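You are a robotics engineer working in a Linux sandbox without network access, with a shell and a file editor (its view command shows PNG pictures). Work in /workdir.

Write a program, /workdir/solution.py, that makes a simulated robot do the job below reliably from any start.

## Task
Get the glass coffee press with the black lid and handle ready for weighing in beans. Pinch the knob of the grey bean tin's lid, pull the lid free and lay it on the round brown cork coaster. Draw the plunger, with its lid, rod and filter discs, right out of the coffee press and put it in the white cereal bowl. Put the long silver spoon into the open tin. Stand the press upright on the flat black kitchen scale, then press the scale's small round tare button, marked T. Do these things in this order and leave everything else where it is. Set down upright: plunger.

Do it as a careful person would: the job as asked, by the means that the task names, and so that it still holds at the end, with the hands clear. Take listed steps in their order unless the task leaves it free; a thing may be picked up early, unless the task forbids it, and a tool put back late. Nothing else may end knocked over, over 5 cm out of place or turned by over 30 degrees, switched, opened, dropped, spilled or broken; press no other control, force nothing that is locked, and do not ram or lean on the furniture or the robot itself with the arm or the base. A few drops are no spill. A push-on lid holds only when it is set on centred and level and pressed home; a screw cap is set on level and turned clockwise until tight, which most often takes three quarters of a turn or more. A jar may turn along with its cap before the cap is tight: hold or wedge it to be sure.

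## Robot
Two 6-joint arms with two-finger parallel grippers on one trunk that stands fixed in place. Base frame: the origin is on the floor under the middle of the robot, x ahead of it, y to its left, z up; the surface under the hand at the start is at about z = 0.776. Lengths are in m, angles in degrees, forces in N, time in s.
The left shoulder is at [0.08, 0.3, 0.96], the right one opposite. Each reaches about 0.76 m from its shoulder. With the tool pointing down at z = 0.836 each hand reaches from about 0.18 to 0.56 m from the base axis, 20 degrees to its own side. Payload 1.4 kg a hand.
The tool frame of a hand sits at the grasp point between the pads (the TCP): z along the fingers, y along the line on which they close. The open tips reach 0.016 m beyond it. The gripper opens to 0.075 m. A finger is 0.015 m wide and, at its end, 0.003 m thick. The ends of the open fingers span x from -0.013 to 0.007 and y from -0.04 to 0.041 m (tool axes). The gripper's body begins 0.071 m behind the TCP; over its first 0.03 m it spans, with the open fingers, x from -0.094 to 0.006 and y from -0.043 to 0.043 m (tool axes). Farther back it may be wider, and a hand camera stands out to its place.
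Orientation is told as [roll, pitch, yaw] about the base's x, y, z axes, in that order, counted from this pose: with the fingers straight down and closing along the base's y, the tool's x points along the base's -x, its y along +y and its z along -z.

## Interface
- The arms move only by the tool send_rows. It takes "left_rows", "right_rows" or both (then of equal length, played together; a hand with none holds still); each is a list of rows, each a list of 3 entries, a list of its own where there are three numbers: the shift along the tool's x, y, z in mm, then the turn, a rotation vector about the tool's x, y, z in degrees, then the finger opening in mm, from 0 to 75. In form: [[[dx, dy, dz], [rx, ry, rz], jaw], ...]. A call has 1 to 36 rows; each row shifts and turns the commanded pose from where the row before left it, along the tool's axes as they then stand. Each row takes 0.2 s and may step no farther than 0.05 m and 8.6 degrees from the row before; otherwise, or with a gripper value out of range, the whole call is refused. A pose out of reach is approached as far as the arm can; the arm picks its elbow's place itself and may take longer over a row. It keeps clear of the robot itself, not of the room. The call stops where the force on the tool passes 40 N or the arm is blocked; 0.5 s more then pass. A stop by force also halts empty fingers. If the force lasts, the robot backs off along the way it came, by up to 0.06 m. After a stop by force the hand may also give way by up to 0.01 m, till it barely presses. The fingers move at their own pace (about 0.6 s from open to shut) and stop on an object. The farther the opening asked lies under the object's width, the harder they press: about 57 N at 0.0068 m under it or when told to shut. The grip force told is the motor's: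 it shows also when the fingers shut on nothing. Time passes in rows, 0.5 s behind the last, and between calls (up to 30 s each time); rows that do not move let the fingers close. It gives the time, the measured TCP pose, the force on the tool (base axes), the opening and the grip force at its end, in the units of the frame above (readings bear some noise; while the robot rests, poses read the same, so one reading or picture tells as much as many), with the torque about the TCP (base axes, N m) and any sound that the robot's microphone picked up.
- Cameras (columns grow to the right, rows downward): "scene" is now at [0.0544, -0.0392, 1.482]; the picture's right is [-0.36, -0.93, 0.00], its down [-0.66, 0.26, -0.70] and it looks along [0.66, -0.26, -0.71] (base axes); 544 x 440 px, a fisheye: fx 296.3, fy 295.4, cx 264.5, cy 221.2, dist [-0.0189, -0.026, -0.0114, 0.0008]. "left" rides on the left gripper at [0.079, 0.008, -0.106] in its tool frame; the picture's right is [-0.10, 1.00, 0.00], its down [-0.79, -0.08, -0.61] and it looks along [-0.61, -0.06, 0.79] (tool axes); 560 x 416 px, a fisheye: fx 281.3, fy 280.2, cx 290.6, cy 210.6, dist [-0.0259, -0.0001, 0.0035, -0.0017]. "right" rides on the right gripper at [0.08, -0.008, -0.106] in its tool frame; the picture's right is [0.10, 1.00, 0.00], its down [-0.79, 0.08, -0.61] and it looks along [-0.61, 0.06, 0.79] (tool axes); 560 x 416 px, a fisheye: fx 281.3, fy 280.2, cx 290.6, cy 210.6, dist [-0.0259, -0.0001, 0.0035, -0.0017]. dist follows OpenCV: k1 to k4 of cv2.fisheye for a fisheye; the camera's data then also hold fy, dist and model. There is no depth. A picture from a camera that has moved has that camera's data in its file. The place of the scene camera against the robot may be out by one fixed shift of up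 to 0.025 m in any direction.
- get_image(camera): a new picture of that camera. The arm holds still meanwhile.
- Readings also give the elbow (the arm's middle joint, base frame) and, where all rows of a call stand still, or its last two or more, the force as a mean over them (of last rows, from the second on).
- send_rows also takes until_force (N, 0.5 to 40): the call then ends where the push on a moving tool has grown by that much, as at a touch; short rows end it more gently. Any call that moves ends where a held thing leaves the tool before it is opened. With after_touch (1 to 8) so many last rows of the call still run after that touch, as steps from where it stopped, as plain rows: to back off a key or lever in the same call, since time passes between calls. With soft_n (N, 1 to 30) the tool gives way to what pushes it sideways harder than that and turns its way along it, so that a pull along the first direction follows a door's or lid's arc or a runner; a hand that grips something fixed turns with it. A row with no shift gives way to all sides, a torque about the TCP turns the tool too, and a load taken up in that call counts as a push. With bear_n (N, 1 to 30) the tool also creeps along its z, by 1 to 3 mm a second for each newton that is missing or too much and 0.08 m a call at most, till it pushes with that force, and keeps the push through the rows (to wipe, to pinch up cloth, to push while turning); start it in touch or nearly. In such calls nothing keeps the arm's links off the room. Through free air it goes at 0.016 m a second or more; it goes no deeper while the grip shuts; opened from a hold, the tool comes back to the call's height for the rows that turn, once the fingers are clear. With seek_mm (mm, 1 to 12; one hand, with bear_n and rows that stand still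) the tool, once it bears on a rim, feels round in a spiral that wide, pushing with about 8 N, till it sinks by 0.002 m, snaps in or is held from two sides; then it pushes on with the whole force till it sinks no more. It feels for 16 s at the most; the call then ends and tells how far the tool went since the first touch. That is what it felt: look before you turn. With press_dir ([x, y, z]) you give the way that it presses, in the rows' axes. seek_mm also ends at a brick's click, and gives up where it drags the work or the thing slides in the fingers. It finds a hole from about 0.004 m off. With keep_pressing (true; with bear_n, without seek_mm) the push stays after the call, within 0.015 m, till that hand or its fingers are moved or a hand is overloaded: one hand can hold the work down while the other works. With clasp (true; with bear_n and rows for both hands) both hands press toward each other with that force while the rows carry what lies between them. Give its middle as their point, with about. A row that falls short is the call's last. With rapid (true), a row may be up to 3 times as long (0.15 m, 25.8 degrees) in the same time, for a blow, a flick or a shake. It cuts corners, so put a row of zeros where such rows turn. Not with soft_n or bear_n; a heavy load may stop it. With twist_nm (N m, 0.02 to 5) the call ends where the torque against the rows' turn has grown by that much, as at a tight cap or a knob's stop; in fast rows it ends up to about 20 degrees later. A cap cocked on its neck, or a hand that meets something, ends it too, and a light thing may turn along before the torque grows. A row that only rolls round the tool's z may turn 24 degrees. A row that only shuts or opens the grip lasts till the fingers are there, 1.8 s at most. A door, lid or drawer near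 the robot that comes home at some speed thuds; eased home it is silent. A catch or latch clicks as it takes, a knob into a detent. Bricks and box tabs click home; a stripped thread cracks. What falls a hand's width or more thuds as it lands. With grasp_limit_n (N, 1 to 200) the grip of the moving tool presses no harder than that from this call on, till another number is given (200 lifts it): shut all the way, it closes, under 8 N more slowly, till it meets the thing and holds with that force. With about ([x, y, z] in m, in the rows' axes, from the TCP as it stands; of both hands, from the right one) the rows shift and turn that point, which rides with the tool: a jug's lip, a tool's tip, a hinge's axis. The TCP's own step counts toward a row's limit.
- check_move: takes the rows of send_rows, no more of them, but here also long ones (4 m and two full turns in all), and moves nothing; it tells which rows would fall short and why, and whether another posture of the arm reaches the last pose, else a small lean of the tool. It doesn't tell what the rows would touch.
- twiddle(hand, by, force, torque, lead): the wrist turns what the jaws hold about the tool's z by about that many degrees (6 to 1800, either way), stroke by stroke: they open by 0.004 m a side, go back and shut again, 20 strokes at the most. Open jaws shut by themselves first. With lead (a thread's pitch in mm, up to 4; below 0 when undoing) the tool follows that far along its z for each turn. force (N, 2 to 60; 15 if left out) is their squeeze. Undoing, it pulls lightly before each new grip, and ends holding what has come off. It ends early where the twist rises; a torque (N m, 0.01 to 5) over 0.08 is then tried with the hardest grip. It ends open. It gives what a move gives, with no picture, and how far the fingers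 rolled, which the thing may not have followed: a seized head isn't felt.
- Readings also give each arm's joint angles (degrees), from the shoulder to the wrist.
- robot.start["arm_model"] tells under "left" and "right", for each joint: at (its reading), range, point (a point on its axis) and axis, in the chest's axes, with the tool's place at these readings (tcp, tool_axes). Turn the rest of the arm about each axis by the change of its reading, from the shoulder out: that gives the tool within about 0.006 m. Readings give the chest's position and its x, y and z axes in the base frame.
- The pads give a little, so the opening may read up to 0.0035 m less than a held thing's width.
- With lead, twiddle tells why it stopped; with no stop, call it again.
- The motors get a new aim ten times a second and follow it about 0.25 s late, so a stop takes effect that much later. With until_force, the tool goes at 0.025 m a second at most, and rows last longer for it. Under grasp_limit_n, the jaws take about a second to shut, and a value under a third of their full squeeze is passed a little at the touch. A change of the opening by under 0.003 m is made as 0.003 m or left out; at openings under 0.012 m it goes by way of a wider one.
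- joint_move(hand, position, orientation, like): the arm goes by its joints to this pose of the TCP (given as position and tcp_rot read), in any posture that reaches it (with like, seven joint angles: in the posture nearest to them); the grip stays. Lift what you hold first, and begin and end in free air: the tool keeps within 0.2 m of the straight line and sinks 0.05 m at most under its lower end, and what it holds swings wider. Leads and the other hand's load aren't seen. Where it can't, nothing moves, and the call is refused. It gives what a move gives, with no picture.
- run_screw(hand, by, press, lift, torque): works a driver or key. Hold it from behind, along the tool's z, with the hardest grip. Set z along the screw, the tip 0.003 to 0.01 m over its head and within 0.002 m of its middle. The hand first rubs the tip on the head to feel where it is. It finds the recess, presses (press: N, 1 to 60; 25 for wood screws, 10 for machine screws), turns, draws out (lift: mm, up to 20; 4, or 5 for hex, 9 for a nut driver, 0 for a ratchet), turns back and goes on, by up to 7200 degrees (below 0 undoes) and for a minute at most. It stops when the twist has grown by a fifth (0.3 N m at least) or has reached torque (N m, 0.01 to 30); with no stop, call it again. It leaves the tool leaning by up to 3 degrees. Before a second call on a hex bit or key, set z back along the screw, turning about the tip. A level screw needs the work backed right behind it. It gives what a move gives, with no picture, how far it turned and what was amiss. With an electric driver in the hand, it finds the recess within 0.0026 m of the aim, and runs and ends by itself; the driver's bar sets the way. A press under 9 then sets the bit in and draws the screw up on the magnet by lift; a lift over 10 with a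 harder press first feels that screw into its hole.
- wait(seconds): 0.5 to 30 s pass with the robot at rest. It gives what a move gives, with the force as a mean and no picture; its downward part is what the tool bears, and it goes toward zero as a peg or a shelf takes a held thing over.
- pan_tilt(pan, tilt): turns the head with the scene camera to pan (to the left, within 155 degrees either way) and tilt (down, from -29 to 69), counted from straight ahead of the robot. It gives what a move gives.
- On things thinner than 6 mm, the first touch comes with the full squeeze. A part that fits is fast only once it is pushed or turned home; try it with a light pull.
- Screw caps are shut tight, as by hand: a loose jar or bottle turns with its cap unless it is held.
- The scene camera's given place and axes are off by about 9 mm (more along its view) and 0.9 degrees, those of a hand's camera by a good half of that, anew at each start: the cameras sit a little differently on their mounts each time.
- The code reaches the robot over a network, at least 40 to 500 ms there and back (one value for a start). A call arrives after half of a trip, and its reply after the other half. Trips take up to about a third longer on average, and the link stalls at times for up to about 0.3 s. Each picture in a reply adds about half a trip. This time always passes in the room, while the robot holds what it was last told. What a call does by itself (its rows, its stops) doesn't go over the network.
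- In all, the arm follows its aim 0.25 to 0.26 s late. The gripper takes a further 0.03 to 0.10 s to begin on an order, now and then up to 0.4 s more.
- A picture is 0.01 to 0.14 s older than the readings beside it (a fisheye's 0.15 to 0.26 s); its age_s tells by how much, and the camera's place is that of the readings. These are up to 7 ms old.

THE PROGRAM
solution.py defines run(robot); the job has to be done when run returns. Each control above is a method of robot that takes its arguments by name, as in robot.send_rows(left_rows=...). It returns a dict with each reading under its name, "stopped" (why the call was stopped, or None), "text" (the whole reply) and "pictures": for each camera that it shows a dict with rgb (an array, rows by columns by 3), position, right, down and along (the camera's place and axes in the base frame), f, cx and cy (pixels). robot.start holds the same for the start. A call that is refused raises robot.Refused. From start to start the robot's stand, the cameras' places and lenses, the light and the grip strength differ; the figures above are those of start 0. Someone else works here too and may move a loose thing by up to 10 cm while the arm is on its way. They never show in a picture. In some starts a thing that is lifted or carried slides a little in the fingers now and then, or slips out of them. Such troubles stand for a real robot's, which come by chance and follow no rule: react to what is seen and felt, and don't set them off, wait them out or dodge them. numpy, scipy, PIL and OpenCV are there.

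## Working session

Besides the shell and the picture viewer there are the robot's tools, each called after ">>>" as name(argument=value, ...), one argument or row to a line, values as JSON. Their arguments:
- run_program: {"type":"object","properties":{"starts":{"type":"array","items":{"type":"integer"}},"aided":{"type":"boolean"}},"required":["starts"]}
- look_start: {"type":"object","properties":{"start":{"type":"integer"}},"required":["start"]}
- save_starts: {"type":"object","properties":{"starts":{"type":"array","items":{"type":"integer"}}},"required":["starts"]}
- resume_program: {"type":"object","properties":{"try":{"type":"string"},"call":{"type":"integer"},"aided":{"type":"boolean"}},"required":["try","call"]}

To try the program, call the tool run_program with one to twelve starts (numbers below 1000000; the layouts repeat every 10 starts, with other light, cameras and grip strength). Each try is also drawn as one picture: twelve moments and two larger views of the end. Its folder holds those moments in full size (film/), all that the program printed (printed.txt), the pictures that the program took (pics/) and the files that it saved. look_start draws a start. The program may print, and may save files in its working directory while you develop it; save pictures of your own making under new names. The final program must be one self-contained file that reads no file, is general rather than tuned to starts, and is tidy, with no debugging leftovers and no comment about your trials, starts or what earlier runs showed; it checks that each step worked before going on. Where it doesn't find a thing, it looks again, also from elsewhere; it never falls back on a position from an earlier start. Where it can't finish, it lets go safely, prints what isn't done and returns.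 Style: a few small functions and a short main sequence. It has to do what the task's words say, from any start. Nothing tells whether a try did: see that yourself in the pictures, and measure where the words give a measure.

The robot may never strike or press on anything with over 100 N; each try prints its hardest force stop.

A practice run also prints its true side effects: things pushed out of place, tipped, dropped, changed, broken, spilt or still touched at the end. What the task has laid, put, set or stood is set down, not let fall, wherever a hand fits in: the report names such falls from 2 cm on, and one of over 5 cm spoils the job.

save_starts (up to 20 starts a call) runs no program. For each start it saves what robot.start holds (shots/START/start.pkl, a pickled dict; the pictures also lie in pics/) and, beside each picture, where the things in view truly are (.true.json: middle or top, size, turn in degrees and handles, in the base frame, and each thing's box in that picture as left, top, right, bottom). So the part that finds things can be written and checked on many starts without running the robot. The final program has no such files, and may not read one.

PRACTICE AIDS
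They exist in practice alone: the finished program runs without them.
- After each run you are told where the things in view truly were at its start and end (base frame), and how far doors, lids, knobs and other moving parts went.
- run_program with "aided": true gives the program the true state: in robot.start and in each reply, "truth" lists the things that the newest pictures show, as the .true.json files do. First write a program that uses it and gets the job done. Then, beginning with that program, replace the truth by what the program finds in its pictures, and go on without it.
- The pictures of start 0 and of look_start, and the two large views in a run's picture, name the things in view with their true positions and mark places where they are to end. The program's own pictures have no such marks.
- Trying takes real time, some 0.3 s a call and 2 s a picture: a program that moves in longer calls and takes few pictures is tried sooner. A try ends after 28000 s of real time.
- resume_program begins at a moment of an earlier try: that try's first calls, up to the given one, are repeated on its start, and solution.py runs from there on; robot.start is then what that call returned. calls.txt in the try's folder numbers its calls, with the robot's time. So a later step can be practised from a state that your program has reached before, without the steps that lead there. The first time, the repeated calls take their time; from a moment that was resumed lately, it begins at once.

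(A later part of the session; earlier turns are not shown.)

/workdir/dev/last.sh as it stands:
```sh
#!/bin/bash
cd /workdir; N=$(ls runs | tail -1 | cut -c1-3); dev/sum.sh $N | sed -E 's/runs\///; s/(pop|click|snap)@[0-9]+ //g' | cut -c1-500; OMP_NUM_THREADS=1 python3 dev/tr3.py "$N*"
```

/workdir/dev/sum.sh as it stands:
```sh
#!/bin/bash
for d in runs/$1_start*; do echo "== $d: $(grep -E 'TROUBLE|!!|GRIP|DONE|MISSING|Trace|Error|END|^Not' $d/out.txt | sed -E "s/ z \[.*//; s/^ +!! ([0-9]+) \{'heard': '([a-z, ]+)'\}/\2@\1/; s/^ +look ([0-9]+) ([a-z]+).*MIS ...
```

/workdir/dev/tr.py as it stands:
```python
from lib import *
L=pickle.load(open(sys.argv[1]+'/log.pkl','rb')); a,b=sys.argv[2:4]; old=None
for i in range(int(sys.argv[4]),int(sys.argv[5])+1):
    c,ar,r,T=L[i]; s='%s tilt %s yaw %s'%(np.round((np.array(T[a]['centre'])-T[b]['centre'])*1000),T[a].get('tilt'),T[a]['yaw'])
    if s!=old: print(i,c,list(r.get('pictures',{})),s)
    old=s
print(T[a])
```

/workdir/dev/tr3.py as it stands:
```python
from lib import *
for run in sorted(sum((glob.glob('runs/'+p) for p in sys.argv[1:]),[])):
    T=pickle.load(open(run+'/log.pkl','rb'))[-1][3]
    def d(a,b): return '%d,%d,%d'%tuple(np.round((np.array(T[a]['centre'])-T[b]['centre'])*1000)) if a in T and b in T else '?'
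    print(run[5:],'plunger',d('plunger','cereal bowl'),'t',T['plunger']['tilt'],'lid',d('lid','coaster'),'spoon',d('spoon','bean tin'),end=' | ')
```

>>> run_program(
  starts=[206,212,213,214,215,216,217,218,219,220,221,84],
  aided=true,
)

```text
start 206: the program ran to its end; ended at 289 s after 164 calls; force stops 0; side effects: none; picture: runs/030_start206/film.png
truly, at the start (base frame, m): bean tin middle [0.435, 0.138, 0.814], turned -91.0 degrees; plunger middle [0.43, -0.082, 0.892], turned -91.0 degrees; cereal bowl middle [0.456, -0.262, 0.803], turned -91.0 degrees; spoon middle [0.518, 0.267, 0.778], turned -91.0 degrees; coffee press middle [0.429, -0.108, 0.856], turned -91.0 degrees; kitchen scale pan top [0.669, -0.017, 0.787], turned -91.0 degrees; kitchen scale tare button middle [0.564, -0.07, 0.788], slid to -0.0 (shut 0.0, open 0.002); coaster middle [0.352, 0.26, 0.772], turned -91.0 degrees; lid middle [0.435, 0.138, 0.867], turned -91.0 degrees; mug middle [0.45, -0.512, 0.817], turned -151.0 degrees; top cutlery unit drawer middle [0.522, -0.407, 0.65], slid to 0.0 (shut 0.0, open 0.437); kettle middle [0.658, -0.429, 0.883], turned -111.0 degrees; kettle lid middle [0.668, -0.403, 0.984], turned to -0.0 degrees (shut 0.0, open 82.0); kettle base middle [0.669, -0.4, 0.781], turned -111.0 degrees; kitchen scale middle [0.651, -0.016, 0.778], turned -91.0 degrees; mug middle [0.386, -0.699, 0.817], turned -91.0 degrees
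truly, at the end (base frame, m): bean tin middle [0.435, 0.139, 0.814], turned -91.0 degrees; plunger middle [0.456, -0.262, 0.886], turned -110.0 degrees; cereal bowl middle [0.456, -0.262, 0.803], turned -91.0 degrees; spoon middle [0.459, 0.124, 0.845], turned 154.0 degrees; coffee press middle [0.678, -0.045, 0.874], turned -83.0 degrees; mug middle [0.45, -0.512, 0.817], turned -151.0 degrees; mug middle [0.386, -0.699, 0.817], turned -91.0 degrees; lid middle [0.356, 0.263, 0.797], turned -82.0 degrees; microwave door middle [0.477, -0.792, 0.91], turned to 0.0 degrees (shut 0.0, open 100.0); coaster middle [0.355, 0.267, 0.772], turned -92.0 degrees; kettle switch middle [0.559, -0.417, 0.807], turned to 0.0 degrees (shut 0.0, open 14.0)
truly, parts that move: kitchen scale tare button slides from 0 (shut) to 2 (open) mm: -0 at the start, -0 to 2 on the way, -0 at the end; top cutlery unit drawer slides from 0 (shut) to 437 (open) mm: 0 at the start, 0 to 0 on the way, 0 at the end; kettle lid turns from 0 (shut) to 82 (open) degrees: -0 at the start, -0 to -0 on the way, -0 at the end; microwave door turns from 0 (shut) to 100 (open) degrees: 0 at the start, 0 to 0 on the way, 0 at the end; kettle switch turns from 0 (shut) to 14 (open) degrees: 0 at the start, 0 to 0 on the way, 0 at the end; second cutlery unit drawer slides from 0 (shut) to 437 (open) mm: 0 at the start, 0 to 0 on the way, 0 at the end

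start 212: the program ran to its end; ended at 290 s after 167 calls; force stops 0; side effects: none; picture: runs/030_start212/film.png
truly, at the start (base frame, m): bean tin middle [0.474, 0.108, 0.821], turned -94.0 degrees; plunger middle [0.457, -0.111, 0.9], turned -94.0 degrees; cereal bowl middle [0.474, -0.293, 0.81], turned -94.0 degrees; spoon middle [0.564, 0.232, 0.785], turned -94.0 degrees; coffee press middle [0.455, -0.138, 0.863], turned -94.0 degrees; kitchen scale pan top [0.7, -0.059, 0.794], turned -94.0 degrees; kitchen scale tare button middle [0.592, -0.106, 0.796], slid to -0.0 (shut 0.0, open 0.002); coaster middle [0.399, 0.234, 0.779], turned -94.0 degrees; lid middle [0.474, 0.108, 0.874], turned -94.0 degrees; mug middle [0.455, -0.542, 0.824], turned -154.0 degrees; top cutlery unit drawer middle [0.532, -0.441, 0.657], slid to 0.0 (shut 0.0, open 0.437); kettle middle [0.666, -0.471, 0.89], turned -114.0 degrees; kettle base middle [0.679, -0.442, 0.788], turned -114.0 degrees; kettle lid middle [0.678, -0.445, 0.991], turned to -0.0 degrees (shut 0.0, open 82.0); kitchen scale middle [0.682, -0.058, 0.785], turned -94.0 degrees; second cutlery unit drawer middle [0.532, -0.441, 0.528], slid to 0.0 (shut 0.0, open 0.437)
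truly, at the end (base frame, m): bean tin middle [0.474, 0.109, 0.821], turned -94.0 degrees; plunger middle [0.473, -0.292, 0.893], turned -120.0 degrees; cereal bowl middle [0.474, -0.293, 0.81], turned -94.0 degrees; spoon middle [0.499, 0.093, 0.854], turned 149.0 degrees; coffee press middle [0.706, -0.085, 0.881], turned -85.0 degrees; kitchen scale tare button middle [0.592, -0.106, 0.796], slid to -0.0 (shut 0.0, open 0.002); mug middle [0.455, -0.542, 0.824], turned -154.0 degrees; mug middle [0.381, -0.725, 0.824], turned -94.0 degrees; microwave door middle [0.467, -0.823, 0.918], turned to 0.0 degrees (shut 0.0, open 100.0); kettle switch middle [0.568, -0.453, 0.814], turned to 0.0 degrees (shut 0.0, open 14.0); lid middle [0.402, 0.235, 0.804], turned -75.0 degrees; coaster middle [0.4, 0.237, 0.779], turned -94.0 degrees
truly, parts that move: kitchen scale tare button slides from 0 (shut) to 2 (open) mm: -0 at the start, -0 to 2 on the way, -0 at the end; top cutlery unit drawer slides from 0 (shut) to 437 (open) mm: 0 at the start, 0 to 0 on the way, 0 at the end; kettle lid turns from 0 (shut) to 82 (open) degrees: -0 at the start, -0 to -0 on the way, -0 at the end; second cutlery unit drawer slides from 0 (shut) to 437 (open) mm: 0 at the start, 0 to 0 on the way, 0 at the end; microwave door turns from 0 (shut) to 100 (open) degrees: 0 at the start, 0 to 0 on the way, 0 at the end; kettle switch turns from 0 (shut) to 14 (open) degrees: 0 at the start, 0 to 0 on the way, 0 at the end

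start 213: the program ran to its end; ended at 326 s after 176 calls; force stops 0; side effects: none; picture: runs/030_start213/film.png
truly, at the start (base frame, m): bean tin middle [0.472, 0.111, 0.812], turned -96.0 degrees; plunger middle [0.451, -0.108, 0.89], turned -96.0 degrees; cereal bowl middle [0.463, -0.29, 0.801], turned -96.0 degrees; spoon middle [0.564, 0.233, 0.775], turned -96.0 degrees; coffee press middle [0.448, -0.135, 0.853], turned -96.0 degrees; kitchen scale pan top [0.694, -0.062, 0.785], turned -96.0 degrees; kitchen scale tare button middle [0.585, -0.106, 0.786], slid to -0.0 (shut 0.0, open 0.002); coaster middle [0.399, 0.239, 0.77], turned -96.0 degrees; lid middle [0.472, 0.111, 0.865], turned -96.0 degrees; kettle switch middle [0.554, -0.452, 0.805], turned to 0.0 degrees (shut 0.0, open 14.0); mug middle [0.438, -0.539, 0.814], turned -156.0 degrees; top cutlery unit drawer middle [0.517, -0.44, 0.647], slid to 0.0 (shut 0.0, open 0.437); kettle middle [0.651, -0.472, 0.88], turned -116.0 degrees; kettle lid middle [0.664, -0.447, 0.981], turned to -0.0 degrees (shut 0.0, open 82.0); kettle base middle [0.665, -0.444, 0.778], turned -116.0 degrees; kitchen scale middle [0.676, -0.06, 0.776], turned -96.0 degrees
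truly, at the end (base frame, m): bean tin middle [0.471, 0.109, 0.812], turned -96.0 degrees; plunger middle [0.462, -0.29, 0.883], turned -119.0 degrees; cereal bowl middle [0.463, -0.29, 0.801], turned -96.0 degrees; spoon middle [0.496, 0.095, 0.843], turned 154.0 degrees; coffee press middle [0.699, -0.086, 0.871], turned -86.0 degrees; kitchen scale tare button middle [0.585, -0.106, 0.786], slid to -0.0 (shut 0.0, open 0.002); mug middle [0.438, -0.539, 0.814], turned -156.0 degrees; mug middle [0.36, -0.72, 0.814], turned -96.0 degrees; microwave door middle [0.444, -0.82, 0.908], turned to 0.0 degrees (shut 0.0, open 100.0); kettle switch middle [0.554, -0.452, 0.805], turned to 0.0 degrees (shut 0.0, open 14.0); lid middle [0.402, 0.239, 0.794], turned -75.0 degrees; coaster middle [0.4, 0.24, 0.77], turned -95.0 degrees; kettle lid middle [0.664, -0.447, 0.981], turned to -0.0 degrees (shut 0.0, open 82.0)
truly, parts that move: kitchen scale tare button slides from 0 (shut) to 2 (open) mm: -0 at the start, -0 to 2 on the way, -0 at the end; kettle switch turns from 0 (shut) to 14 (open) degrees: 0 at the start, 0 to 0 on the way, 0 at the end; top cutlery unit drawer slides from 0 (shut) to 437 (open) mm: 0 at the start, 0 to 0 on the way, 0 at the end; kettle lid turns from 0 (shut) to 82 (open) degrees: -0 at the start, -0 to -0 on the way, -0 at the end; microwave door turns from 0 (shut) to 100 (open) degrees: 0 at the start, 0 to 0 on the way, 0 at the end

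start 214: the program ran to its end; ended at 305 s after 164 calls; force stops 0; side effects: none; picture: runs/030_start214/film.png
truly, at the start (base frame, m): bean tin middle [0.493, 0.105, 0.822], turned -90.0 degrees; plunger middle [0.494, -0.115, 0.9], turned -90.0 degrees; cereal bowl middle [0.525, -0.295, 0.811], turned -90.0 degrees; spoon middle [0.573, 0.236, 0.785], turned -90.0 degrees; coffee press middle [0.494, -0.142, 0.863], turned -90.0 degrees; kitchen scale pan top [0.732, -0.044, 0.795], turned -90.0 degrees; coaster middle [0.408, 0.225, 0.78], turned -90.0 degrees; lid middle [0.493, 0.105, 0.875], turned -90.0 degrees; mug middle [0.526, -0.545, 0.824], turned -150.0 degrees; top cutlery unit drawer middle [0.594, -0.438, 0.657], slid to 0.0 (shut 0.0, open 0.437); kettle middle [0.731, -0.457, 0.89], turned -110.0 degrees; kettle base middle [0.741, -0.427, 0.788], turned -110.0 degrees; kettle lid middle [0.741, -0.43, 0.991], turned to -0.0 degrees (shut 0.0, open 82.0); clear plastic bag middle [0.591, 0.635, 0.777], its own corners [[0.443, 0.778, 0.779], [0.484, 0.455, 0.778], [0.74, 0.488, 0.779], [0.699, 0.81, 0.779]], 100% lying open; kitchen scale middle [0.714, -0.044, 0.786], turned -90.0 degrees; mug middle [0.466, -0.733, 0.824], turned -90.0 degrees
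truly, at the end (base frame, m): bean tin middle [0.492, 0.104, 0.822], turned -90.0 degrees; plunger middle [0.526, -0.295, 0.893], turned -99.0 degrees; cereal bowl middle [0.525, -0.295, 0.811], turned -90.0 degrees; spoon middle [0.517, 0.087, 0.853], turned 149.0 degrees; coffee press middle [0.743, -0.069, 0.881], turned -78.0 degrees; mug middle [0.526, -0.545, 0.824], turned -150.0 degrees; mug middle [0.466, -0.733, 0.824], turned -90.0 degrees; lid middle [0.41, 0.227, 0.804], turned -70.0 degrees; coaster middle [0.408, 0.224, 0.78], turned -90.0 degrees
truly, parts that move: top cutlery unit drawer slides from 0 (shut) to 437 (open) mm: 0 at the start, 0 to 0 on the way, 0 at the end; kettle lid turns from 0 (shut) to 82 (open) degrees: -0 at the start, -0 to -0 on the way, -0 at the end; second cutlery unit drawer slides from 0 (shut) to 437 (open) mm: 0 at the start, 0 to 0 on the way, 0 at the end; kitchen scale tare button slides from 0 (shut) to 2 (open) mm: -0 at the start, -0 to 2 on the way, -0 at the end; kettle switch turns from 0 (shut) to 14 (open) degrees: 0 at the start, 0 to 0 on the way, 0 at the end

start 215: the program ran to its end; ended at 477 s after 227 calls; force stops 0; side effects: none; picture: runs/030_start215/film.png
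truly, at the start (base frame, m): bean tin middle [0.591, -0.162, 0.826], turned -91.0 degrees; plunger middle [0.586, -0.382, 0.904], turned -91.0 degrees; cereal bowl middle [0.612, -0.563, 0.815], turned -91.0 degrees; spoon middle [0.674, -0.034, 0.79], turned -91.0 degrees; coffee press middle [0.585, -0.409, 0.868], turned -91.0 degrees; kitchen scale pan top [0.825, -0.317, 0.799], turned -91.0 degrees; lid middle [0.591, -0.162, 0.879], turned -91.0 degrees; coaster middle [0.508, -0.04, 0.784], turned -91.0 degrees; clear plastic bag middle [0.702, 0.365, 0.782], its own corners [[0.558, 0.511, 0.783], [0.591, 0.188, 0.782], [0.847, 0.214, 0.784], [0.815, 0.537, 0.783]], 100% lying open; saucer middle [0.64, 0.632, 0.792], turned -11.0 degrees; kitchen scale middle [0.807, -0.317, 0.79], turned -91.0 degrees
truly, at the end (base frame, m): bean tin middle [0.591, -0.161, 0.826], turned -91.0 degrees; plunger middle [0.611, -0.564, 0.898], turned -108.0 degrees; cereal bowl middle [0.612, -0.563, 0.815], turned -90.0 degrees; spoon middle [0.619, -0.154, 0.858], turned -154.0 degrees; coffee press middle [0.801, -0.342, 0.886], turned -99.0 degrees; kitchen scale tare button middle [0.72, -0.37, 0.8], slid to -0.0 (shut 0.0, open 0.002)
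truly, parts that move: kitchen scale tare button slides from 0 (shut) to 2 (open) mm: -0 at the start, -0 to 1.6 on the way, -0 at the end; kettle switch turns from 0 (shut) to 14 (open) degrees: 0 at the start, 0 to 0 on the way, 0 at the end; kettle lid turns from 0 (shut) to 82 (open) degrees: -0 at the start, -0 to -0 on the way, -0 at the end; top cutlery unit drawer slides from 0 (shut) to 437 (open) mm: 0 at the start, 0 to 0 on the way, 0 at the end; second cutlery unit drawer slides from 0 (shut) to 437 (open) mm: 0 at the start, 0 to 0 on the way, 0 at the end

start 216: the program ran to its end; ended at 351 s after 165 calls; force stops 0; side effects: none; picture: runs/030_start216/film.png
truly, at the start (base frame, m): bean tin middle [0.435, 0.138, 0.819], turned -91.0 degrees; plunger middle [0.43, -0.082, 0.897], turned -91.0 degrees; cereal bowl middle [0.456, -0.262, 0.808], turned -91.0 degrees; spoon middle [0.518, 0.267, 0.783], turned -91.0 degrees; coffee press middle [0.429, -0.108, 0.861], turned -91.0 degrees; kitchen scale pan top [0.669, -0.017, 0.792], turned -91.0 degrees; kitchen scale tare button middle [0.564, -0.07, 0.793], slid to -0.0 (shut 0.0, open 0.002); coaster middle [0.352, 0.26, 0.777], turned -91.0 degrees; lid middle [0.435, 0.138, 0.872], turned -91.0 degrees; mug middle [0.45, -0.512, 0.822], turned -151.0 degrees; top cutlery unit drawer middle [0.522, -0.407, 0.655], slid to 0.0 (shut 0.0, open 0.437); kettle middle [0.658, -0.429, 0.888], turned -111.0 degrees; kettle base middle [0.669, -0.4, 0.786], turned -111.0 degrees; kettle lid middle [0.668, -0.403, 0.989], turned to -0.0 degrees (shut 0.0, open 82.0); kitchen scale middle [0.651, -0.016, 0.783], turned -91.0 degrees; mug middle [0.386, -0.699, 0.822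], turned -91.0 degrees
truly, at the end (base frame, m): bean tin middle [0.435, 0.138, 0.819], turned -91.0 degrees; plunger middle [0.456, -0.262, 0.891], turned -110.0 degrees; cereal bowl middle [0.456, -0.262, 0.808], turned -91.0 degrees; spoon middle [0.46, 0.123, 0.851], turned 151.0 degrees; coffee press middle [0.676, -0.042, 0.879], turned -83.0 degrees; mug middle [0.45, -0.512, 0.822], turned -151.0 degrees; mug middle [0.386, -0.699, 0.822], turned -91.0 degrees; lid middle [0.353, 0.261, 0.802], turned -92.0 degrees; microwave door middle [0.477, -0.792, 0.915], turned to 0.0 degrees (shut 0.0, open 100.0); coaster middle [0.353, 0.26, 0.777], turned -91.0 degrees; kettle switch middle [0.559, -0.417, 0.812], turned to 0.0 degrees (shut 0.0, open 14.0)
truly, parts that move: kitchen scale tare button slides from 0 (shut) to 2 (open) mm: -0 at the start, -0 to 2 on the way, -0 at the end; top cutlery unit drawer slides from 0 (shut) to 437 (open) mm: 0 at the start, 0 to 0 on the way, 0 at the end; kettle lid turns from 0 (shut) to 82 (open) degrees: -0 at the start, -0 to -0 on the way, -0 at the end; microwave door turns from 0 (shut) to 100 (open) degrees: 0 at the start, 0 to 0 on the way, 0 at the end; kettle switch turns from 0 (shut) to 14 (open) degrees: 0 at the start, 0 to 0 on the way, 0 at the end; second cutlery unit drawer slides from 0 (shut) to 437 (open) mm: 0 at the start, 0 to 0 on the way, 0 at the end

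start 217: the program ran to its end; ended at 324 s after 164 calls; force stops 0; side effects: none; picture: runs/030_start217/film.png
truly, at the start (base frame, m): bean tin middle [0.494, 0.117, 0.822], turned -88.0 degrees; plunger middle [0.502, -0.103, 0.9], turned -88.0 degrees; cereal bowl middle [0.538, -0.282, 0.811], turned -88.0 degrees; spoon middle [0.57, 0.25, 0.786], turned -88.0 degrees; coffee press middle [0.503, -0.13, 0.863], turned -88.0 degrees; kitchen scale pan top [0.737, -0.025, 0.795], turned -88.0 degrees; kitchen scale tare button middle [0.635, -0.083, 0.796], slid to -0.0 (shut 0.0, open 0.002); coaster middle [0.405, 0.234, 0.78], turned -88.0 degrees; lid middle [0.494, 0.117, 0.875], turned -88.0 degrees; mug middle [0.546, -0.532, 0.824], turned -148.0 degrees; top cutlery unit drawer middle [0.612, -0.423, 0.658], slid to 0.0 (shut 0.0, open 0.437); kettle middle [0.749, -0.437, 0.891], turned -108.0 degrees; kettle base middle [0.759, -0.407, 0.788], turned -108.0 degrees; kettle lid middle [0.758, -0.411, 0.992], turned to -0.0 degrees (shut 0.0, open 82.0); clear plastic bag middle [0.576, 0.649, 0.778], its own corners [[0.423, 0.787, 0.779], [0.474, 0.466, 0.778], [0.729, 0.507, 0.78], [0.678, 0.828, 0.779]], 100% lying open; mug middle [0.493, -0.722, 0.824], turned -88.0 degrees
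truly, at the end (base frame, m): bean tin middle [0.494, 0.116, 0.822], turned -88.0 degrees; plunger middle [0.539, -0.282, 0.893], turned -100.0 degrees; cereal bowl middle [0.538, -0.282, 0.811], turned -88.0 degrees; spoon middle [0.516, 0.098, 0.852], turned 151.0 degrees; coffee press middle [0.745, -0.05, 0.881], turned -89.0 degrees; mug middle [0.493, -0.722, 0.824], turned -88.0 degrees; lid middle [0.407, 0.234, 0.805], turned -77.0 degrees; mug middle [0.546, -0.532, 0.824], turned -148.0 degrees; coaster middle [0.405, 0.233, 0.78], turned -88.0 degrees
truly, parts that move: kitchen scale tare button slides from 0 (shut) to 2 (open) mm: -0 at the start, -0 to 2 on the way, -0 at the end; top cutlery unit drawer slides from 0 (shut) to 437 (open) mm: 0 at the start, 0 to 0 on the way, 0 at the end; kettle lid turns from 0 (shut) to 82 (open) degrees: -0 at the start, -0 to -0 on the way, -0 at the end; second cutlery unit drawer slides from 0 (shut) to 437 (open) mm: 0 at the start, 0 to 0 on the way, 0 at the end; kettle switch turns from 0 (shut) to 14 (open) degrees: 0 at the start, 0 to 0 on the way, 0 at the end

start 218: the program ran to its end; ended at 313 s after 167 calls; force stops 0; side effects: none; picture: runs/030_start218/film.png
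truly, at the start (base frame, m): bean tin middle [0.48, 0.066, 0.817], turned -95.0 degrees; plunger middle [0.462, -0.154, 0.895], turned -95.0 degrees; cereal bowl middle [0.478, -0.335, 0.806], turned -95.0 degrees; spoon middle [0.57, 0.189, 0.781], turned -95.0 degrees; coffee press middle [0.46, -0.18, 0.859], turned -95.0 degrees; kitchen scale pan top [0.705, -0.103, 0.79], turned -95.0 degrees; coaster middle [0.405, 0.192, 0.775], turned -95.0 degrees; lid middle [0.48, 0.066, 0.87], turned -95.0 degrees; mug middle [0.458, -0.585, 0.82], turned -155.0 degrees; top cutlery unit drawer middle [0.535, -0.484, 0.653], slid to 0.0 (shut 0.0, open 0.437); clear plastic bag middle [0.622, 0.585, 0.773], its own corners [[0.487, 0.74, 0.774], [0.5, 0.415, 0.773], [0.758, 0.426, 0.775], [0.744, 0.751, 0.774]], 100% lying open; kettle middle [0.669, -0.514, 0.886], turned -115.0 degrees; kettle base middle [0.682, -0.486, 0.784], turned -115.0 degrees; kettle lid middle [0.681, -0.489, 0.987], turned to -0.0 degrees (shut 0.0, open 82.0); kitchen scale middle [0.687, -0.102, 0.781], turned -95.0 degrees
truly, at the end (base frame, m): bean tin middle [0.48, 0.064, 0.817], turned -94.0 degrees; plunger middle [0.479, -0.335, 0.889], turned -121.0 degrees; cereal bowl middle [0.478, -0.335, 0.806], turned -95.0 degrees; spoon middle [0.505, 0.05, 0.848], turned 152.0 degrees; coffee press middle [0.712, -0.129, 0.877], turned -86.0 degrees; kitchen scale tare button middle [0.597, -0.15, 0.791], slid to -0.0 (shut 0.0, open 0.002); mug middle [0.458, -0.585, 0.82], turned -155.0 degrees; mug middle [0.383, -0.767, 0.82], turned -95.0 degrees; kettle switch middle [0.572, -0.496, 0.81], turned to 0.0 degrees (shut 0.0, open 14.0); lid middle [0.409, 0.191, 0.8], turned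 -85.0 degrees
truly, parts that move: top cutlery unit drawer slides from 0 (shut) to 437 (open) mm: 0 at the start, 0 to 0 on the way, 0 at the end; kettle lid turns from 0 (shut) to 82 (open) degrees: -0 at the start, -0 to -0 on the way, -0 at the end; kettle switch turns from 0 (shut) to 14 (open) degrees: 0 at the start, 0 to 0 on the way, 0 at the end; kitchen scale tare button slides from 0 (shut) to 2 (open) mm: -0 at the start, -0 to 2 on the way, -0 at the end; second cutlery unit drawer slides from 0 (shut) to 437 (open) mm: 0 at the start, 0 to 0 on the way, 0 at the end

start 219: the program ran to its end; ended at 285 s after 165 calls; force stops 0; side effects: none; picture: runs/030_start219/film.png
truly, at the start (base frame, m): bean tin middle [0.456, 0.112, 0.814], turned -97.0 degrees; plunger middle [0.43, -0.107, 0.893], turned -97.0 degrees; cereal bowl middle [0.438, -0.289, 0.803], turned -97.0 degrees; spoon middle [0.551, 0.231, 0.778], turned -97.0 degrees; coffee press middle [0.427, -0.133, 0.856], turned -97.0 degrees; kitchen scale pan top [0.674, -0.066, 0.787], turned -97.0 degrees; kitchen scale tare button middle [0.565, -0.108, 0.788], slid to -0.0 (shut 0.0, open 0.002); coaster middle [0.386, 0.241, 0.772], turned -97.0 degrees; lid middle [0.456, 0.112, 0.867], turned -97.0 degrees; kettle switch middle [0.526, -0.453, 0.807], turned to 0.0 degrees (shut 0.0, open 14.0); mug middle [0.408, -0.537, 0.817], turned -157.0 degrees; kettle middle [0.622, -0.475, 0.883], turned -117.0 degrees; top cutlery unit drawer middle [0.489, -0.44, 0.65], slid to 0.0 (shut 0.0, open 0.437); kettle lid middle [0.636, -0.45, 0.984], turned to -0.0 degrees (shut 0.0, open 82.0); kettle base middle [0.637, -0.447, 0.781], turned -117.0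 degrees; kitchen scale middle [0.657, -0.063, 0.778], turned -97.0 degrees
truly, at the end (base frame, m): bean tin middle [0.456, 0.112, 0.814], turned -97.0 degrees; plunger middle [0.439, -0.288, 0.886], turned -111.0 degrees; cereal bowl middle [0.438, -0.289, 0.803], turned -97.0 degrees; spoon middle [0.48, 0.098, 0.845], turned 150.0 degrees; coffee press middle [0.682, -0.09, 0.874], turned -86.0 degrees; kitchen scale tare button middle [0.565, -0.108, 0.788], slid to -0.0 (shut 0.0, open 0.002); mug middle [0.408, -0.537, 0.817], turned -157.0 degrees; mug middle [0.326, -0.716, 0.817], turned -97.0 degrees; microwave door middle [0.408, -0.818, 0.91], turned to 0.0 degrees (shut 0.0, open 100.0); kettle switch middle [0.526, -0.453, 0.807], turned to 0.0 degrees (shut 0.0, open 14.0); kettle lid middle [0.636, -0.45, 0.984], turned to -0.0 degrees (shut 0.0, open 82.0); lid middle [0.389, 0.243, 0.797], turned -77.0 degrees; coaster middle [0.386, 0.241, 0.772], turned -97.0 degrees; kettle middle [0.622, -0.475, 0.883], turned -117.0 degrees
truly, parts that move: kitchen scale tare button slides from 0 (shut) to 2 (open) mm: -0 at the start, -0 to 2 on the way, -0 at the end; kettle switch turns from 0 (shut) to 14 (open) degrees: 0 at the start, 0 to 0 on the way, 0 at the end; top cutlery unit drawer slides from 0 (shut) to 437 (open) mm: 0 at the start, 0 to 0 on the way, 0 at the end; kettle lid turns from 0 (shut) to 82 (open) degrees: -0 at the start, -0 to -0 on the way, -0 at the end; microwave door turns from 0 (shut) to 100 (open) degrees: 0 at the start, 0 to 0 on the way, 0 at the end; second cutlery unit drawer slides from 0 (shut) to 437 (open) mm: 0 at the start, 0 to 0 on the way, 0 at the end

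start 220: the program ran to its end; ended at 319 s after 191 calls; force stops 0; side effects: none; picture: runs/030_start220/film.png
truly, at the start (base frame, m): bean tin middle [0.44, 0.135, 0.824], turned -94.0 degrees; plunger middle [0.424, -0.085, 0.902], turned -94.0 degrees; cereal bowl middle [0.441, -0.267, 0.813], turned -94.0 degrees; spoon middle [0.529, 0.259, 0.787], turned -94.0 degrees; coffee press middle [0.422, -0.112, 0.865], turned -94.0 degrees; kitchen scale pan top [0.667, -0.032, 0.797], turned -94.0 degrees; kitchen scale tare button middle [0.559, -0.079, 0.798], slid to -0.0 (shut 0.0, open 0.002); coaster middle [0.363, 0.26, 0.782], turned -94.0 degrees; lid middle [0.44, 0.135, 0.877], turned -94.0 degrees; mug middle [0.424, -0.516, 0.826], turned -154.0 degrees; top cutlery unit drawer middle [0.5, -0.415, 0.659], slid to 0.0 (shut 0.0, open 0.437); kettle middle [0.635, -0.443, 0.892], turned -114.0 degrees; kettle base middle [0.648, -0.415, 0.79], turned -114.0 degrees; kettle lid middle [0.647, -0.418, 0.993], turned to -0.0 degrees (shut 0.0, open 82.0); kitchen scale middle [0.649, -0.031, 0.788], turned -94.0 degrees; second cutlery unit drawer middle [0.5, -0.415, 0.53], slid to 0.0 (shut 0.0, open 0.437)
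truly, at the end (base frame, m): bean tin middle [0.439, 0.134, 0.824], turned -94.0 degrees; plunger middle [0.44, -0.267, 0.895], turned -118.0 degrees; cereal bowl middle [0.439, -0.267, 0.813], turned -94.0 degrees; spoon middle [0.466, 0.118, 0.857], turned 154.0 degrees; coffee press middle [0.674, -0.059, 0.883], turned -85.0 degrees; kitchen scale tare button middle [0.559, -0.079, 0.798], slid to -0.0 (shut 0.0, open 0.002); mug middle [0.424, -0.516, 0.826], turned -154.0 degrees; mug middle [0.351, -0.699, 0.826], turned -94.0 degrees; microwave door middle [0.437, -0.796, 0.92], turned to 0.0 degrees (shut 0.0, open 100.0); lid middle [0.366, 0.26, 0.806], turned -73.0 degrees; coaster middle [0.364, 0.259, 0.782], turned -94.0 degrees; kettle switch middle [0.537, -0.426, 0.817], turned to 0.0 degrees (shut 0.0, open 14.0); kettle lid middle [0.647, -0.418, 0.993], turned to -0.0 degrees (shut 0.0, open 82.0)
truly, parts that move: kitchen scale tare button slides from 0 (shut) to 2 (open) mm: -0 at the start, -0 to 2 on the way, -0 at the end; top cutlery unit drawer slides from 0 (shut) to 437 (open) mm: 0 at the start, 0 to 0 on the way, 0 at the end; kettle lid turns from 0 (shut) to 82 (open) degrees: -0 at the start, -0 to -0 on the way, -0 at the end; second cutlery unit drawer slides from 0 (shut) to 437 (open) mm: 0 at the start, 0 to 0 on the way, 0 at the end; microwave door turns from 0 (shut) to 100 (open) degrees: 0 at the start, 0 to 0 on the way, 0 at the end; kettle switch turns from 0 (shut) to 14 (open) degrees: 0 at the start, 0 to 0 on the way, 0 at the end

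start 221: the program ran to its end; ended at 280 s after 164 calls; force stops 0; side effects: none; picture: runs/030_start221/film.png
truly, at the start (base frame, m): bean tin middle [0.505, 0.067, 0.823], turned -95.0 degrees; plunger middle [0.487, -0.153, 0.901], turned -95.0 degrees; cereal bowl middle [0.501, -0.335, 0.812], turned -95.0 degrees; spoon middle [0.596, 0.189, 0.787], turned -95.0 degrees; coffee press middle [0.485, -0.179, 0.864], turned -95.0 degrees; kitchen scale pan top [0.73, -0.103, 0.796], turned -95.0 degrees; coaster middle [0.431, 0.193, 0.781], turned -95.0 degrees; lid middle [0.505, 0.067, 0.876], turned -95.0 degrees; kettle switch middle [0.595, -0.495, 0.816], turned to 0.0 degrees (shut 0.0, open 14.0); mug middle [0.48, -0.584, 0.825], turned -155.0 degrees; top cutlery unit drawer middle [0.558, -0.483, 0.658], slid to 0.0 (shut 0.0, open 0.437); kettle middle [0.692, -0.514, 0.892], turned -115.0 degrees; kettle base middle [0.706, -0.486, 0.789], turned -115.0 degrees; kettle lid middle [0.705, -0.489, 0.992], turned to -0.0 degrees (shut 0.0, open 82.0); kitchen scale middle [0.712, -0.102, 0.787], turned -95.0 degrees; clear plastic bag middle [0.65, 0.586, 0.778], its own corners [[0.515, 0.741, 0.78], [0.527, 0.416, 0.779], [0.785, 0.426, 0.78], [0.772, 0.75, 0.78]], 100% lying open
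truly, at the end (base frame, m): bean tin middle [0.505, 0.066, 0.823], turned -95.0 degrees; plunger middle [0.502, -0.335, 0.894], turned -120.0 degrees; cereal bowl middle [0.501, -0.335, 0.812], turned -95.0 degrees; spoon middle [0.53, 0.05, 0.855], turned 147.0 degrees; coffee press middle [0.738, -0.13, 0.882], turned -85.0 degrees; kitchen scale tare button middle [0.622, -0.149, 0.797], slid to -0.0 (shut 0.0, open 0.002); mug middle [0.48, -0.584, 0.825], turned -155.0 degrees; mug middle [0.405, -0.766, 0.825], turned -95.0 degrees; kettle switch middle [0.595, -0.495, 0.816], turned to 0.0 degrees (shut 0.0, open 14.0)
truly, parts that move: kettle switch turns from 0 (shut) to 14 (open) degrees: 0 at the start, 0 to 0 on the way, 0 at the end; top cutlery unit drawer slides from 0 (shut) to 437 (open) mm: 0 at the start, 0 to 0 on the way, 0 at the end; kettle lid turns from 0 (shut) to 82 (open) degrees: -0 at the start, -0 to -0 on the way, -0 at the end; second cutlery unit drawer slides from 0 (shut) to 437 (open) mm: 0 at the start, 0 to 0 on the way, 0 at the end; kitchen scale tare button slides from 0 (shut) to 2 (open) mm: -0 at the start, -0 to 2 on the way, -0 at the end

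start 84: the program ran to its end; ended at 528 s after 243 calls; force stops 0; side effects: none; picture: runs/030_start84/film.png
truly, at the start (base frame, m): bean tin middle [0.594, -0.144, 0.828], turned -90.0 degrees; plunger middle [0.595, -0.364, 0.906], turned -90.0 degrees; cereal bowl middle [0.626, -0.544, 0.817], turned -90.0 degrees; spoon middle [0.674, -0.014, 0.792], turned -90.0 degrees; coffee press middle [0.595, -0.391, 0.869], turned -90.0 degrees; kitchen scale pan top [0.833, -0.294, 0.801], turned -90.0 degrees; lid middle [0.594, -0.144, 0.881], turned -90.0 degrees; coaster middle [0.509, -0.025, 0.786], turned -90.0 degrees; clear plastic bag middle [0.692, 0.385, 0.783], its own corners [[0.544, 0.528, 0.785], [0.585, 0.206, 0.784], [0.841, 0.238, 0.785], [0.8, 0.56, 0.785]], 100% lying open; saucer middle [0.623, 0.651, 0.793], turned -10.0 degrees; kitchen scale middle [0.815, -0.294, 0.792], turned -90.0 degrees
truly, at the end (base frame, m): bean tin middle [0.592, -0.145, 0.828], turned -89.0 degrees; plunger middle [0.628, -0.545, 0.899], turned -101.0 degrees; cereal bowl middle [0.626, -0.544, 0.817], turned -90.0 degrees; spoon middle [0.683, -0.016, 0.792], turned -94.0 degrees; coffee press middle [0.595, -0.391, 0.869], turned -90.0 degrees; kitchen scale pan top [0.833, -0.294, 0.801], turned -90.0 degrees; kitchen scale tare button middle [0.729, -0.349, 0.802], slid to -0.0 (shut 0.0, open 0.002)
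truly, parts that move: kitchen scale tare button slides from 0 (shut) to 2 (open) mm: -0 at the start, -0 to -0 on the way, -0 at the end; kettle switch turns from 0 (shut) to 14 (open) degrees: 0 at the start, 0 to 0 on the way, 0 at the end; kettle lid turns from 0 (shut) to 82 (open) degrees: -0 at the start, -0 to -0 on the way, -0 at the end; top cutlery unit drawer slides from 0 (shut) to 437 (open) mm: 0 at the start, 0 to 0 on the way, 0 at the end
```

```bash
cd /workdir; dev/last.sh
```

```text
== 030_start206: l [lid] r [plunger] l [spoon] r [press] [tare] END cpu 41 
== 030_start212: l [lid] r [plunger] l [spoon] r [press] [tare] END cpu 41 
== 030_start213: l [lid] r [plunger] l [spoon] r miss32right T: the press isn't where it was miss33scene r [press] [tare] END cpu 46 
== 030_start214: l [lid] r [plunger] l [spoon] r [press] [tare] END cpu 40 
== 030_start215: r [lid] r !!49 T: stopped in row 11 (right hand): the held thing left the tool T: the plunger slipped r [plunger] l T: the fingers missed the spoon l [spoon] r [press] [tare] END cpu 59 
== 030_start216: l [lid] r [plunger] l [spoon] r [press] [tare] END cpu 40 
== 030_start217: l [lid] r [plunger] l [spoon] r [press] [tare] END cpu 39 
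== 030_start218: l [lid] r [plunger] l [spoon] r [press] [tare] END cpu 41 
== 030_start219: l [lid] r [plunger] l [spoon] r [press] [tare] END cpu 41 
== 030_start220: l [lid] r !!50 T: stopped in row 7 (right hand): the held thing left the tool T: the plunger slipped r [plunger] l [spoon] r [press] [tare] END cpu 42 
== 030_start221: l [lid] r [plunger] l [spoon] r [press] [tare] END cpu 39 
== 030_start84: r [lid] r [plunger] l T: the fingers missed the spoon l T: the fingers missed the spoon l T: the spoon isn't where it was l T: the spoon isn't where it was l T: the spoon isn't where it was l T: the spoon isn't where it was l T: the spoon isn't where it was l T: the spoon isn't where it was Not done (the spoon isn't where it was): putting the spoon in the tin; standing the press on the scale; taring the scale END cpu 110 
030_start206 plunger 0,0,83 t 0 lid 1,-4,25 spoon 24,-15,31 | 030_start212 plunger -1,1,83 t 1 lid 2,-2,25 spoon 25,-16,33 | 030_start213 plunger -1,0,82 t 1 lid 2,-1,24 spoon 25,-14,31 | 030_start214 plunger 1,0,82 t 1 lid 2,3,24 spoon 25,-17,31 | 030_start215 plunger -1,-1,83 t 1 lid 2,3,25 spoon 28,7,32 | 030_start216 plunger 0,0,83 t 1 lid 0,1,25 spoon 25,-15,32 | 030_start217 plunger 1,0,82 t 2 lid 2,1,25 spoon 22,-18,30 | 030_start218 plunger 1,0,83 t 1 lid 4,1,25 spoon 25,-14,31 | 030_start219 plunger 1,1,83 t 1 lid 3,2,25 spoon 24,-14,31 | 030_start220 plunger 1,0,82 t 1 lid 2,1,24 spoon 27,-16,33 | 030_start221 plunger 1,0,82 t 1 lid 2,-3,25 spoon 25,-16,32 | 030_start84 plunger 2,-1,82 t 2 lid 2,5,25 spoon 91,129,-36 | 
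```

```bash
cd /workdir; export OMP_NUM_THREADS=1; awk '/DONE plunger/{f=1} f' runs/030_start84/out.txt | grep -v "set_jaw.* 1[26]" | cut -c1-170 | head -64; python dev/tr.py runs/030_start84 spoon 'bean tin' 60 200
```

```text
DONE plunger
  look 19 scene lid:0.66/133(10,7,-2) plunger:0.79/100(8,0,-1 t2/2) press:0.83/201(10,1,-1 y0) scale:0.77/105(12,2,-1 y0) tin:0.66/95(12,5,-1) bowl:0.90/48(9,-2,-1) 
  look 20 right right:0.72/122 plunger:0.76/93(9,0,-1 t2/2) press:0.79/146(11,1,-1 y0) scale:0.51/59w0.38(12,3,-2 y0) tin:0.68/49(12,5,-2) bowl:0.75/45(9,-1,-2) 
    search [(0.45, [0.69, -0.21]), (0.42, [0.69, -0.26]), (0.4, [0.38, -0.61])]
  look 21 right right:0.60/122 lid:0.88/125(10,7,-3) plunger:0.57/34(10,0,-2 t2/2) press:0.78/99(11,1,-2 y0) scale:0.79/120(12,3,-2 y0) tin:0.69/95(12,5,-2) coaster:0.82/
    search [(0.52, [0.68, -0.04]), (0.46, [0.4, -0.48]), (0.45, [0.99, -0.68])]
  look 22 right right:0.56/122 lid:0.86/135(10,7,-3) scale:0.86/106(12,3,-3 y0) tin:0.80/95(12,5,-3) coaster:0.65/9(8,9,-3) 
    search [(0.61, [0.69, -0.01]), (0.51, [0.69, -0.04]), (0.48, [0.69, -0.04])]
  look 23 right right:0.46/122 lid:0.70/132(10,7,-3) scale:0.91/46(12,3,-3 y0) tin:0.69/62(12,5,-3) coaster:0.43/7(8,9,-3) 
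    search [(0.75, [0.69, -0.01]), (0.53, [0.69, -0.03]), (0.49, [0.69, -0.04])]
  spoon True 0.75 (12,6,-4 y3)
  not yet spoon
GRIP spoon left z [ 0.34  0.54 -0.77] cpu 31
    . reach 92 l 181.2 err [-1 -3  2] 0.5 lag [ 0.  -0.6 -0.   1.3  0.2 -0.5] Fz 0.6 w 0.0319 q [ 18  44  77  20  83 107]
  look 24 left left:0.82/115 lid:0.57/105(8,7,-3) 
  spoon True 0.64 (0,5,-4 y-1)
    . reach 94 l 183.5 err [-1  1  0] 0.2 lag [-0.3 -0.9  1.1  0.2  0.1  0.4] Fz 1.1 w 0.0319 q [ 19  58  68  13  81 102]
  look 25 left left:0.69/116 lid:0.58/57(9,6,-3) 
  spoon True 0.83 (-3,5,-3 y-1)
    . move 96 l 186.5 err [-1  0  2] 0.1 lag [-0.2 -1.   0.8 -0.5 -0.3 -0.3] Fz 0.3 w 0.0319 q [ 20  69  52  17  81 102]
    . bear 97 l 187.7 -2.5 lag [-0.2 -1.8 -0.3 -2.  -0.8  0.1] Fz 3.8 w 0.0319 q [ 20  70  52  18  82 102]
    . set_jaw 99 l 191.0 0 lag [-0.1 -2.3  0.2 -0.6 -0.5  0.3] Fz 3.5 w 0.0 q [ 20  72  47  22  82 102]
    . set_jaw 103 l 197.3 32 lag [-0.2 -0.1  0.2 -1.2 -0.1  0. ] Fz -0.8 w 0.0319 q [ 20  72  47  21  82 102]
    . move 104 l 200.0 err [-1  1 -5] 0.2 lag [ 0.1  0.8  0.1 -0.2  0.2  0.2] Fz -1.5 w 0.0319 q [ 19  60  63  17  81 102]
  released lid(9,6,-3) plunger(8,-1,-2 t2/2) press(9,0,-2 y0) scale(10,2,-2 y0) tin(10,4,-2) coaster(7,7,-2) bowl(8,-2,-2) spoon(-8,6,-3 y1 t0/4)
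TROUBLE the fingers missed the spoon
  look 26 scene lid:0.71/134(9,6,-3) plunger:0.76/100(8,-1,-2 t2/2) press:0.85/203(9,0,-2 y0) scale:0.73/106(10,2,-2 y0) tin:0.66/95(10,4,-2) bowl:0.88/50(8,-2,-2) 
  look 27 right right:0.70/122 plunger:0.79/91(8,-1,-1 t2/2) press:0.81/144(9,0,-2 y0) scale:0.52/65w0.35(11,2,-2 y0) tin:0.68/51(10,4,-2) bowl:0.84/44(8,-2,-2) 
    search [(0.42, [0.67, -0.21]), (0.42, [0.69, -0.26]), (0.4, [0.38, -0.61])]
  look 28 right right:0.51/122 lid:0.91/125(9,6,-3) plunger:0.55/32(9,-1,-2 t2/2) press:0.75/105(9,0,-2 y0) scale:0.80/120(11,2,-3 y0) tin:0.67/95(10,4,-3) coaster:0.76/1
    search [(0.47, [0.68, -0.03]), (0.45, [0.67, -0.37]), (0.45, [0.67, -0.39])]
  look 29 right right:0.62/122 lid:0.85/135(9,6,-3) scale:0.85/107(11,2,-3 y0) tin:0.81/95(10,4,-3) coaster:0.10/9w0.26(7,7,-3) 
    search [(0.58, [0.69, -0.02]), (0.47, [0.69, -0.04]), (0.43, [0.18, -0.34])]
  look 30 right right:0.43/122w0.44 lid:0.71/132(9,6,-3) scale:0.92/47(11,2,-3 y0) tin:0.74/62(10,4,-3) coaster:0.00/1(7,7,-3) 
    search [(0.75, [0.69, -0.01]), (0.53, [0.7, -0.04]), (0.39, [0.69, -0.01])]
  spoon True 0.75 (10,1,-4 y2 t0/4)
  not yet spoon
GRIP spoon left z [-0.    0.64 -0.77] cpu 43
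    . reach 121 l 243.6 err [ 0 -3  1] 0.5 lag [ 0.1 -0.7  0.5  0.1 -0.  -0.3] Fz -0.2 w 0.0319 q [ 31  45  72  24 109 111]
  look 31 left left:0.80/114 lid:0.56/124(9,6,-3) coaster:0.81/7(7,7,-2) 
  spoon True 0.63 (-2,1,-3 y-1 t0/4)
    . reach 123 l 245.7 err [ 0  1 -2] 0.2 lag [ 0.2 -0.5  0.7  0.3  0.5  0.3] Fz 0.0 w 0.0319 q [ 28  59  61  20 105 105]
  look 32 left left:0.74/115 lid:0.67/60w0.35(9,6,-3) 
  spoon True 0.81 (-6,1,-4 y1 t0/4)
    . move 125 l 248.4 err [-2  2  1] 0.3 lag [ 0.2 -1.2  1.3 -0.5 -0.4 -0.3] Fz 1.2 w 0.0319 q [ 27  68  51  21 105 107]
    . bear 126 l 249.7 -2.5 lag [ 0.1 -1.8 -0.2 -1.8 -0.3  0.1] Fz 4.7 w 0.0319 q [ 27  69  50  23 105 107]
    . set_jaw 132 l 259.2 32 lag [ 0.1 -0.2 -0.4 -1.1  0.4  0.3] Fz 1.5 w 0.0317 q [ 27  72  44  25 106 107]
    . move 133 l 261.9 err [-1  0 -5] 0.5 lag [-0.3  1.1 -0.4  0.3 -0.7 -0.6] Fz -1.9 w 0.0319 q [ 28  61  59  22 106 108]
  released lid(9,6,-3) plunger(9,-1,-2 t2/2) press(10,0,-2 y0) scale(11,2,-3 y0) tin(10,4,-3) coaster(7,7,-3) bowl(9,-1,-3) spoon(-10,2,-4 y3 t0/14)
TROUBLE the fingers missed the spoon
  look 33 scene lid:0.71/133(9,6,-3) plunger:0.76/100(9,-1,-2 t2/2) press:0.85/203(10,0,-2 y0) scale:0.74/105(11,2,-3 y0) tin:0.64/95(10,4,-3) bowl:0.88/50(9,-2,-3) 
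  look 34 right right:0.69/122 plunger:0.76/91(9,-1,-2 t2/2) press:0.80/144(10,0,-2 y0) scale:0.55/66w0.40(11,2,-3 y0) tin:0.66/49(10,4,-3) bowl:0.83/43(9,-2,-2) 
    search [(0.47, [0.71, -0.25]), (0.4, [0.58, -0.29]), (0.39, [0.95, -0.7])]
  look 35 right right:0.61/121 lid:0.90/124(9,6,-3) plunger:0.53/33(9,-1,-2 t2/2) press:0.78/108(10,0,-2 y0) scale:0.79/120(11,2,-3 y0) tin:0.68/95(10,4,-3) coaster:0.76/
    search [(0.48, [0.68, -0.03]), (0.45, [0.43, -0.43]), (0.45, [0.99, -0.68])]
  look 36 right right:0.62/122 lid:0.84/135(9,6,-3) scale:0.88/103(11,2,-3 y0) tin:0.81/95(10,4,-3) coaster:0.48/12(7,7,-3) 
    search [(0.58, [0.69, -0.02]), (0.47, [0.7, -0.03]), (0.46, [0.71, -0.34])]
  look 37 right right:0.47/121 lid:0.68/132(9,6,-3) scale:0.88/48(11,2,-3 y0) tin:0.75/60(10,4,-3) coaster:0.33/17w0.40(7,7,-3) 
    search [(0.73, [0.7, -0.01]), (0.53, [0.7, -0.02]), (0.44, [0.69, -0.11])]
  spoon True 0.73 (13,8,-4 y0 t0/14)
  not yet spoon
GRIP spoon left z [ 0.34  0.6  -0.72] cpu 54
    . reach 150 l 305.4 err [ 0 -1  1] 0.2 lag [-0.  -0.7  0.5  0.5  0.5 -0.4] Fz 1.5 w 0.0319 q [17 44 83  9 78 96]
  look 38 left left:0.80/115 lid:0.61/80(9,6,-3) 
60 get_image ['right'] [ 82. 131. -36.] tilt 0 yaw -90.0
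99 send_rows [] [ 86. 130. -36.] tilt 4 yaw -92.0
100 send_rows [] [ 87. 130. -36.] tilt 4 yaw -92.0
130 send_rows [] [ 91. 129. -36.] tilt 14 yaw -94.0
{'name': 'spoon', 'centre': [0.683, -0.016, 0.792], 'size': [0.189, 0.039, 0.018], 'yaw': -94.0, 'tilt': 14, 'foot_top_z': [0.778, 0.806], 'handles': [[0.685, 0.011, 0.792]]}
```

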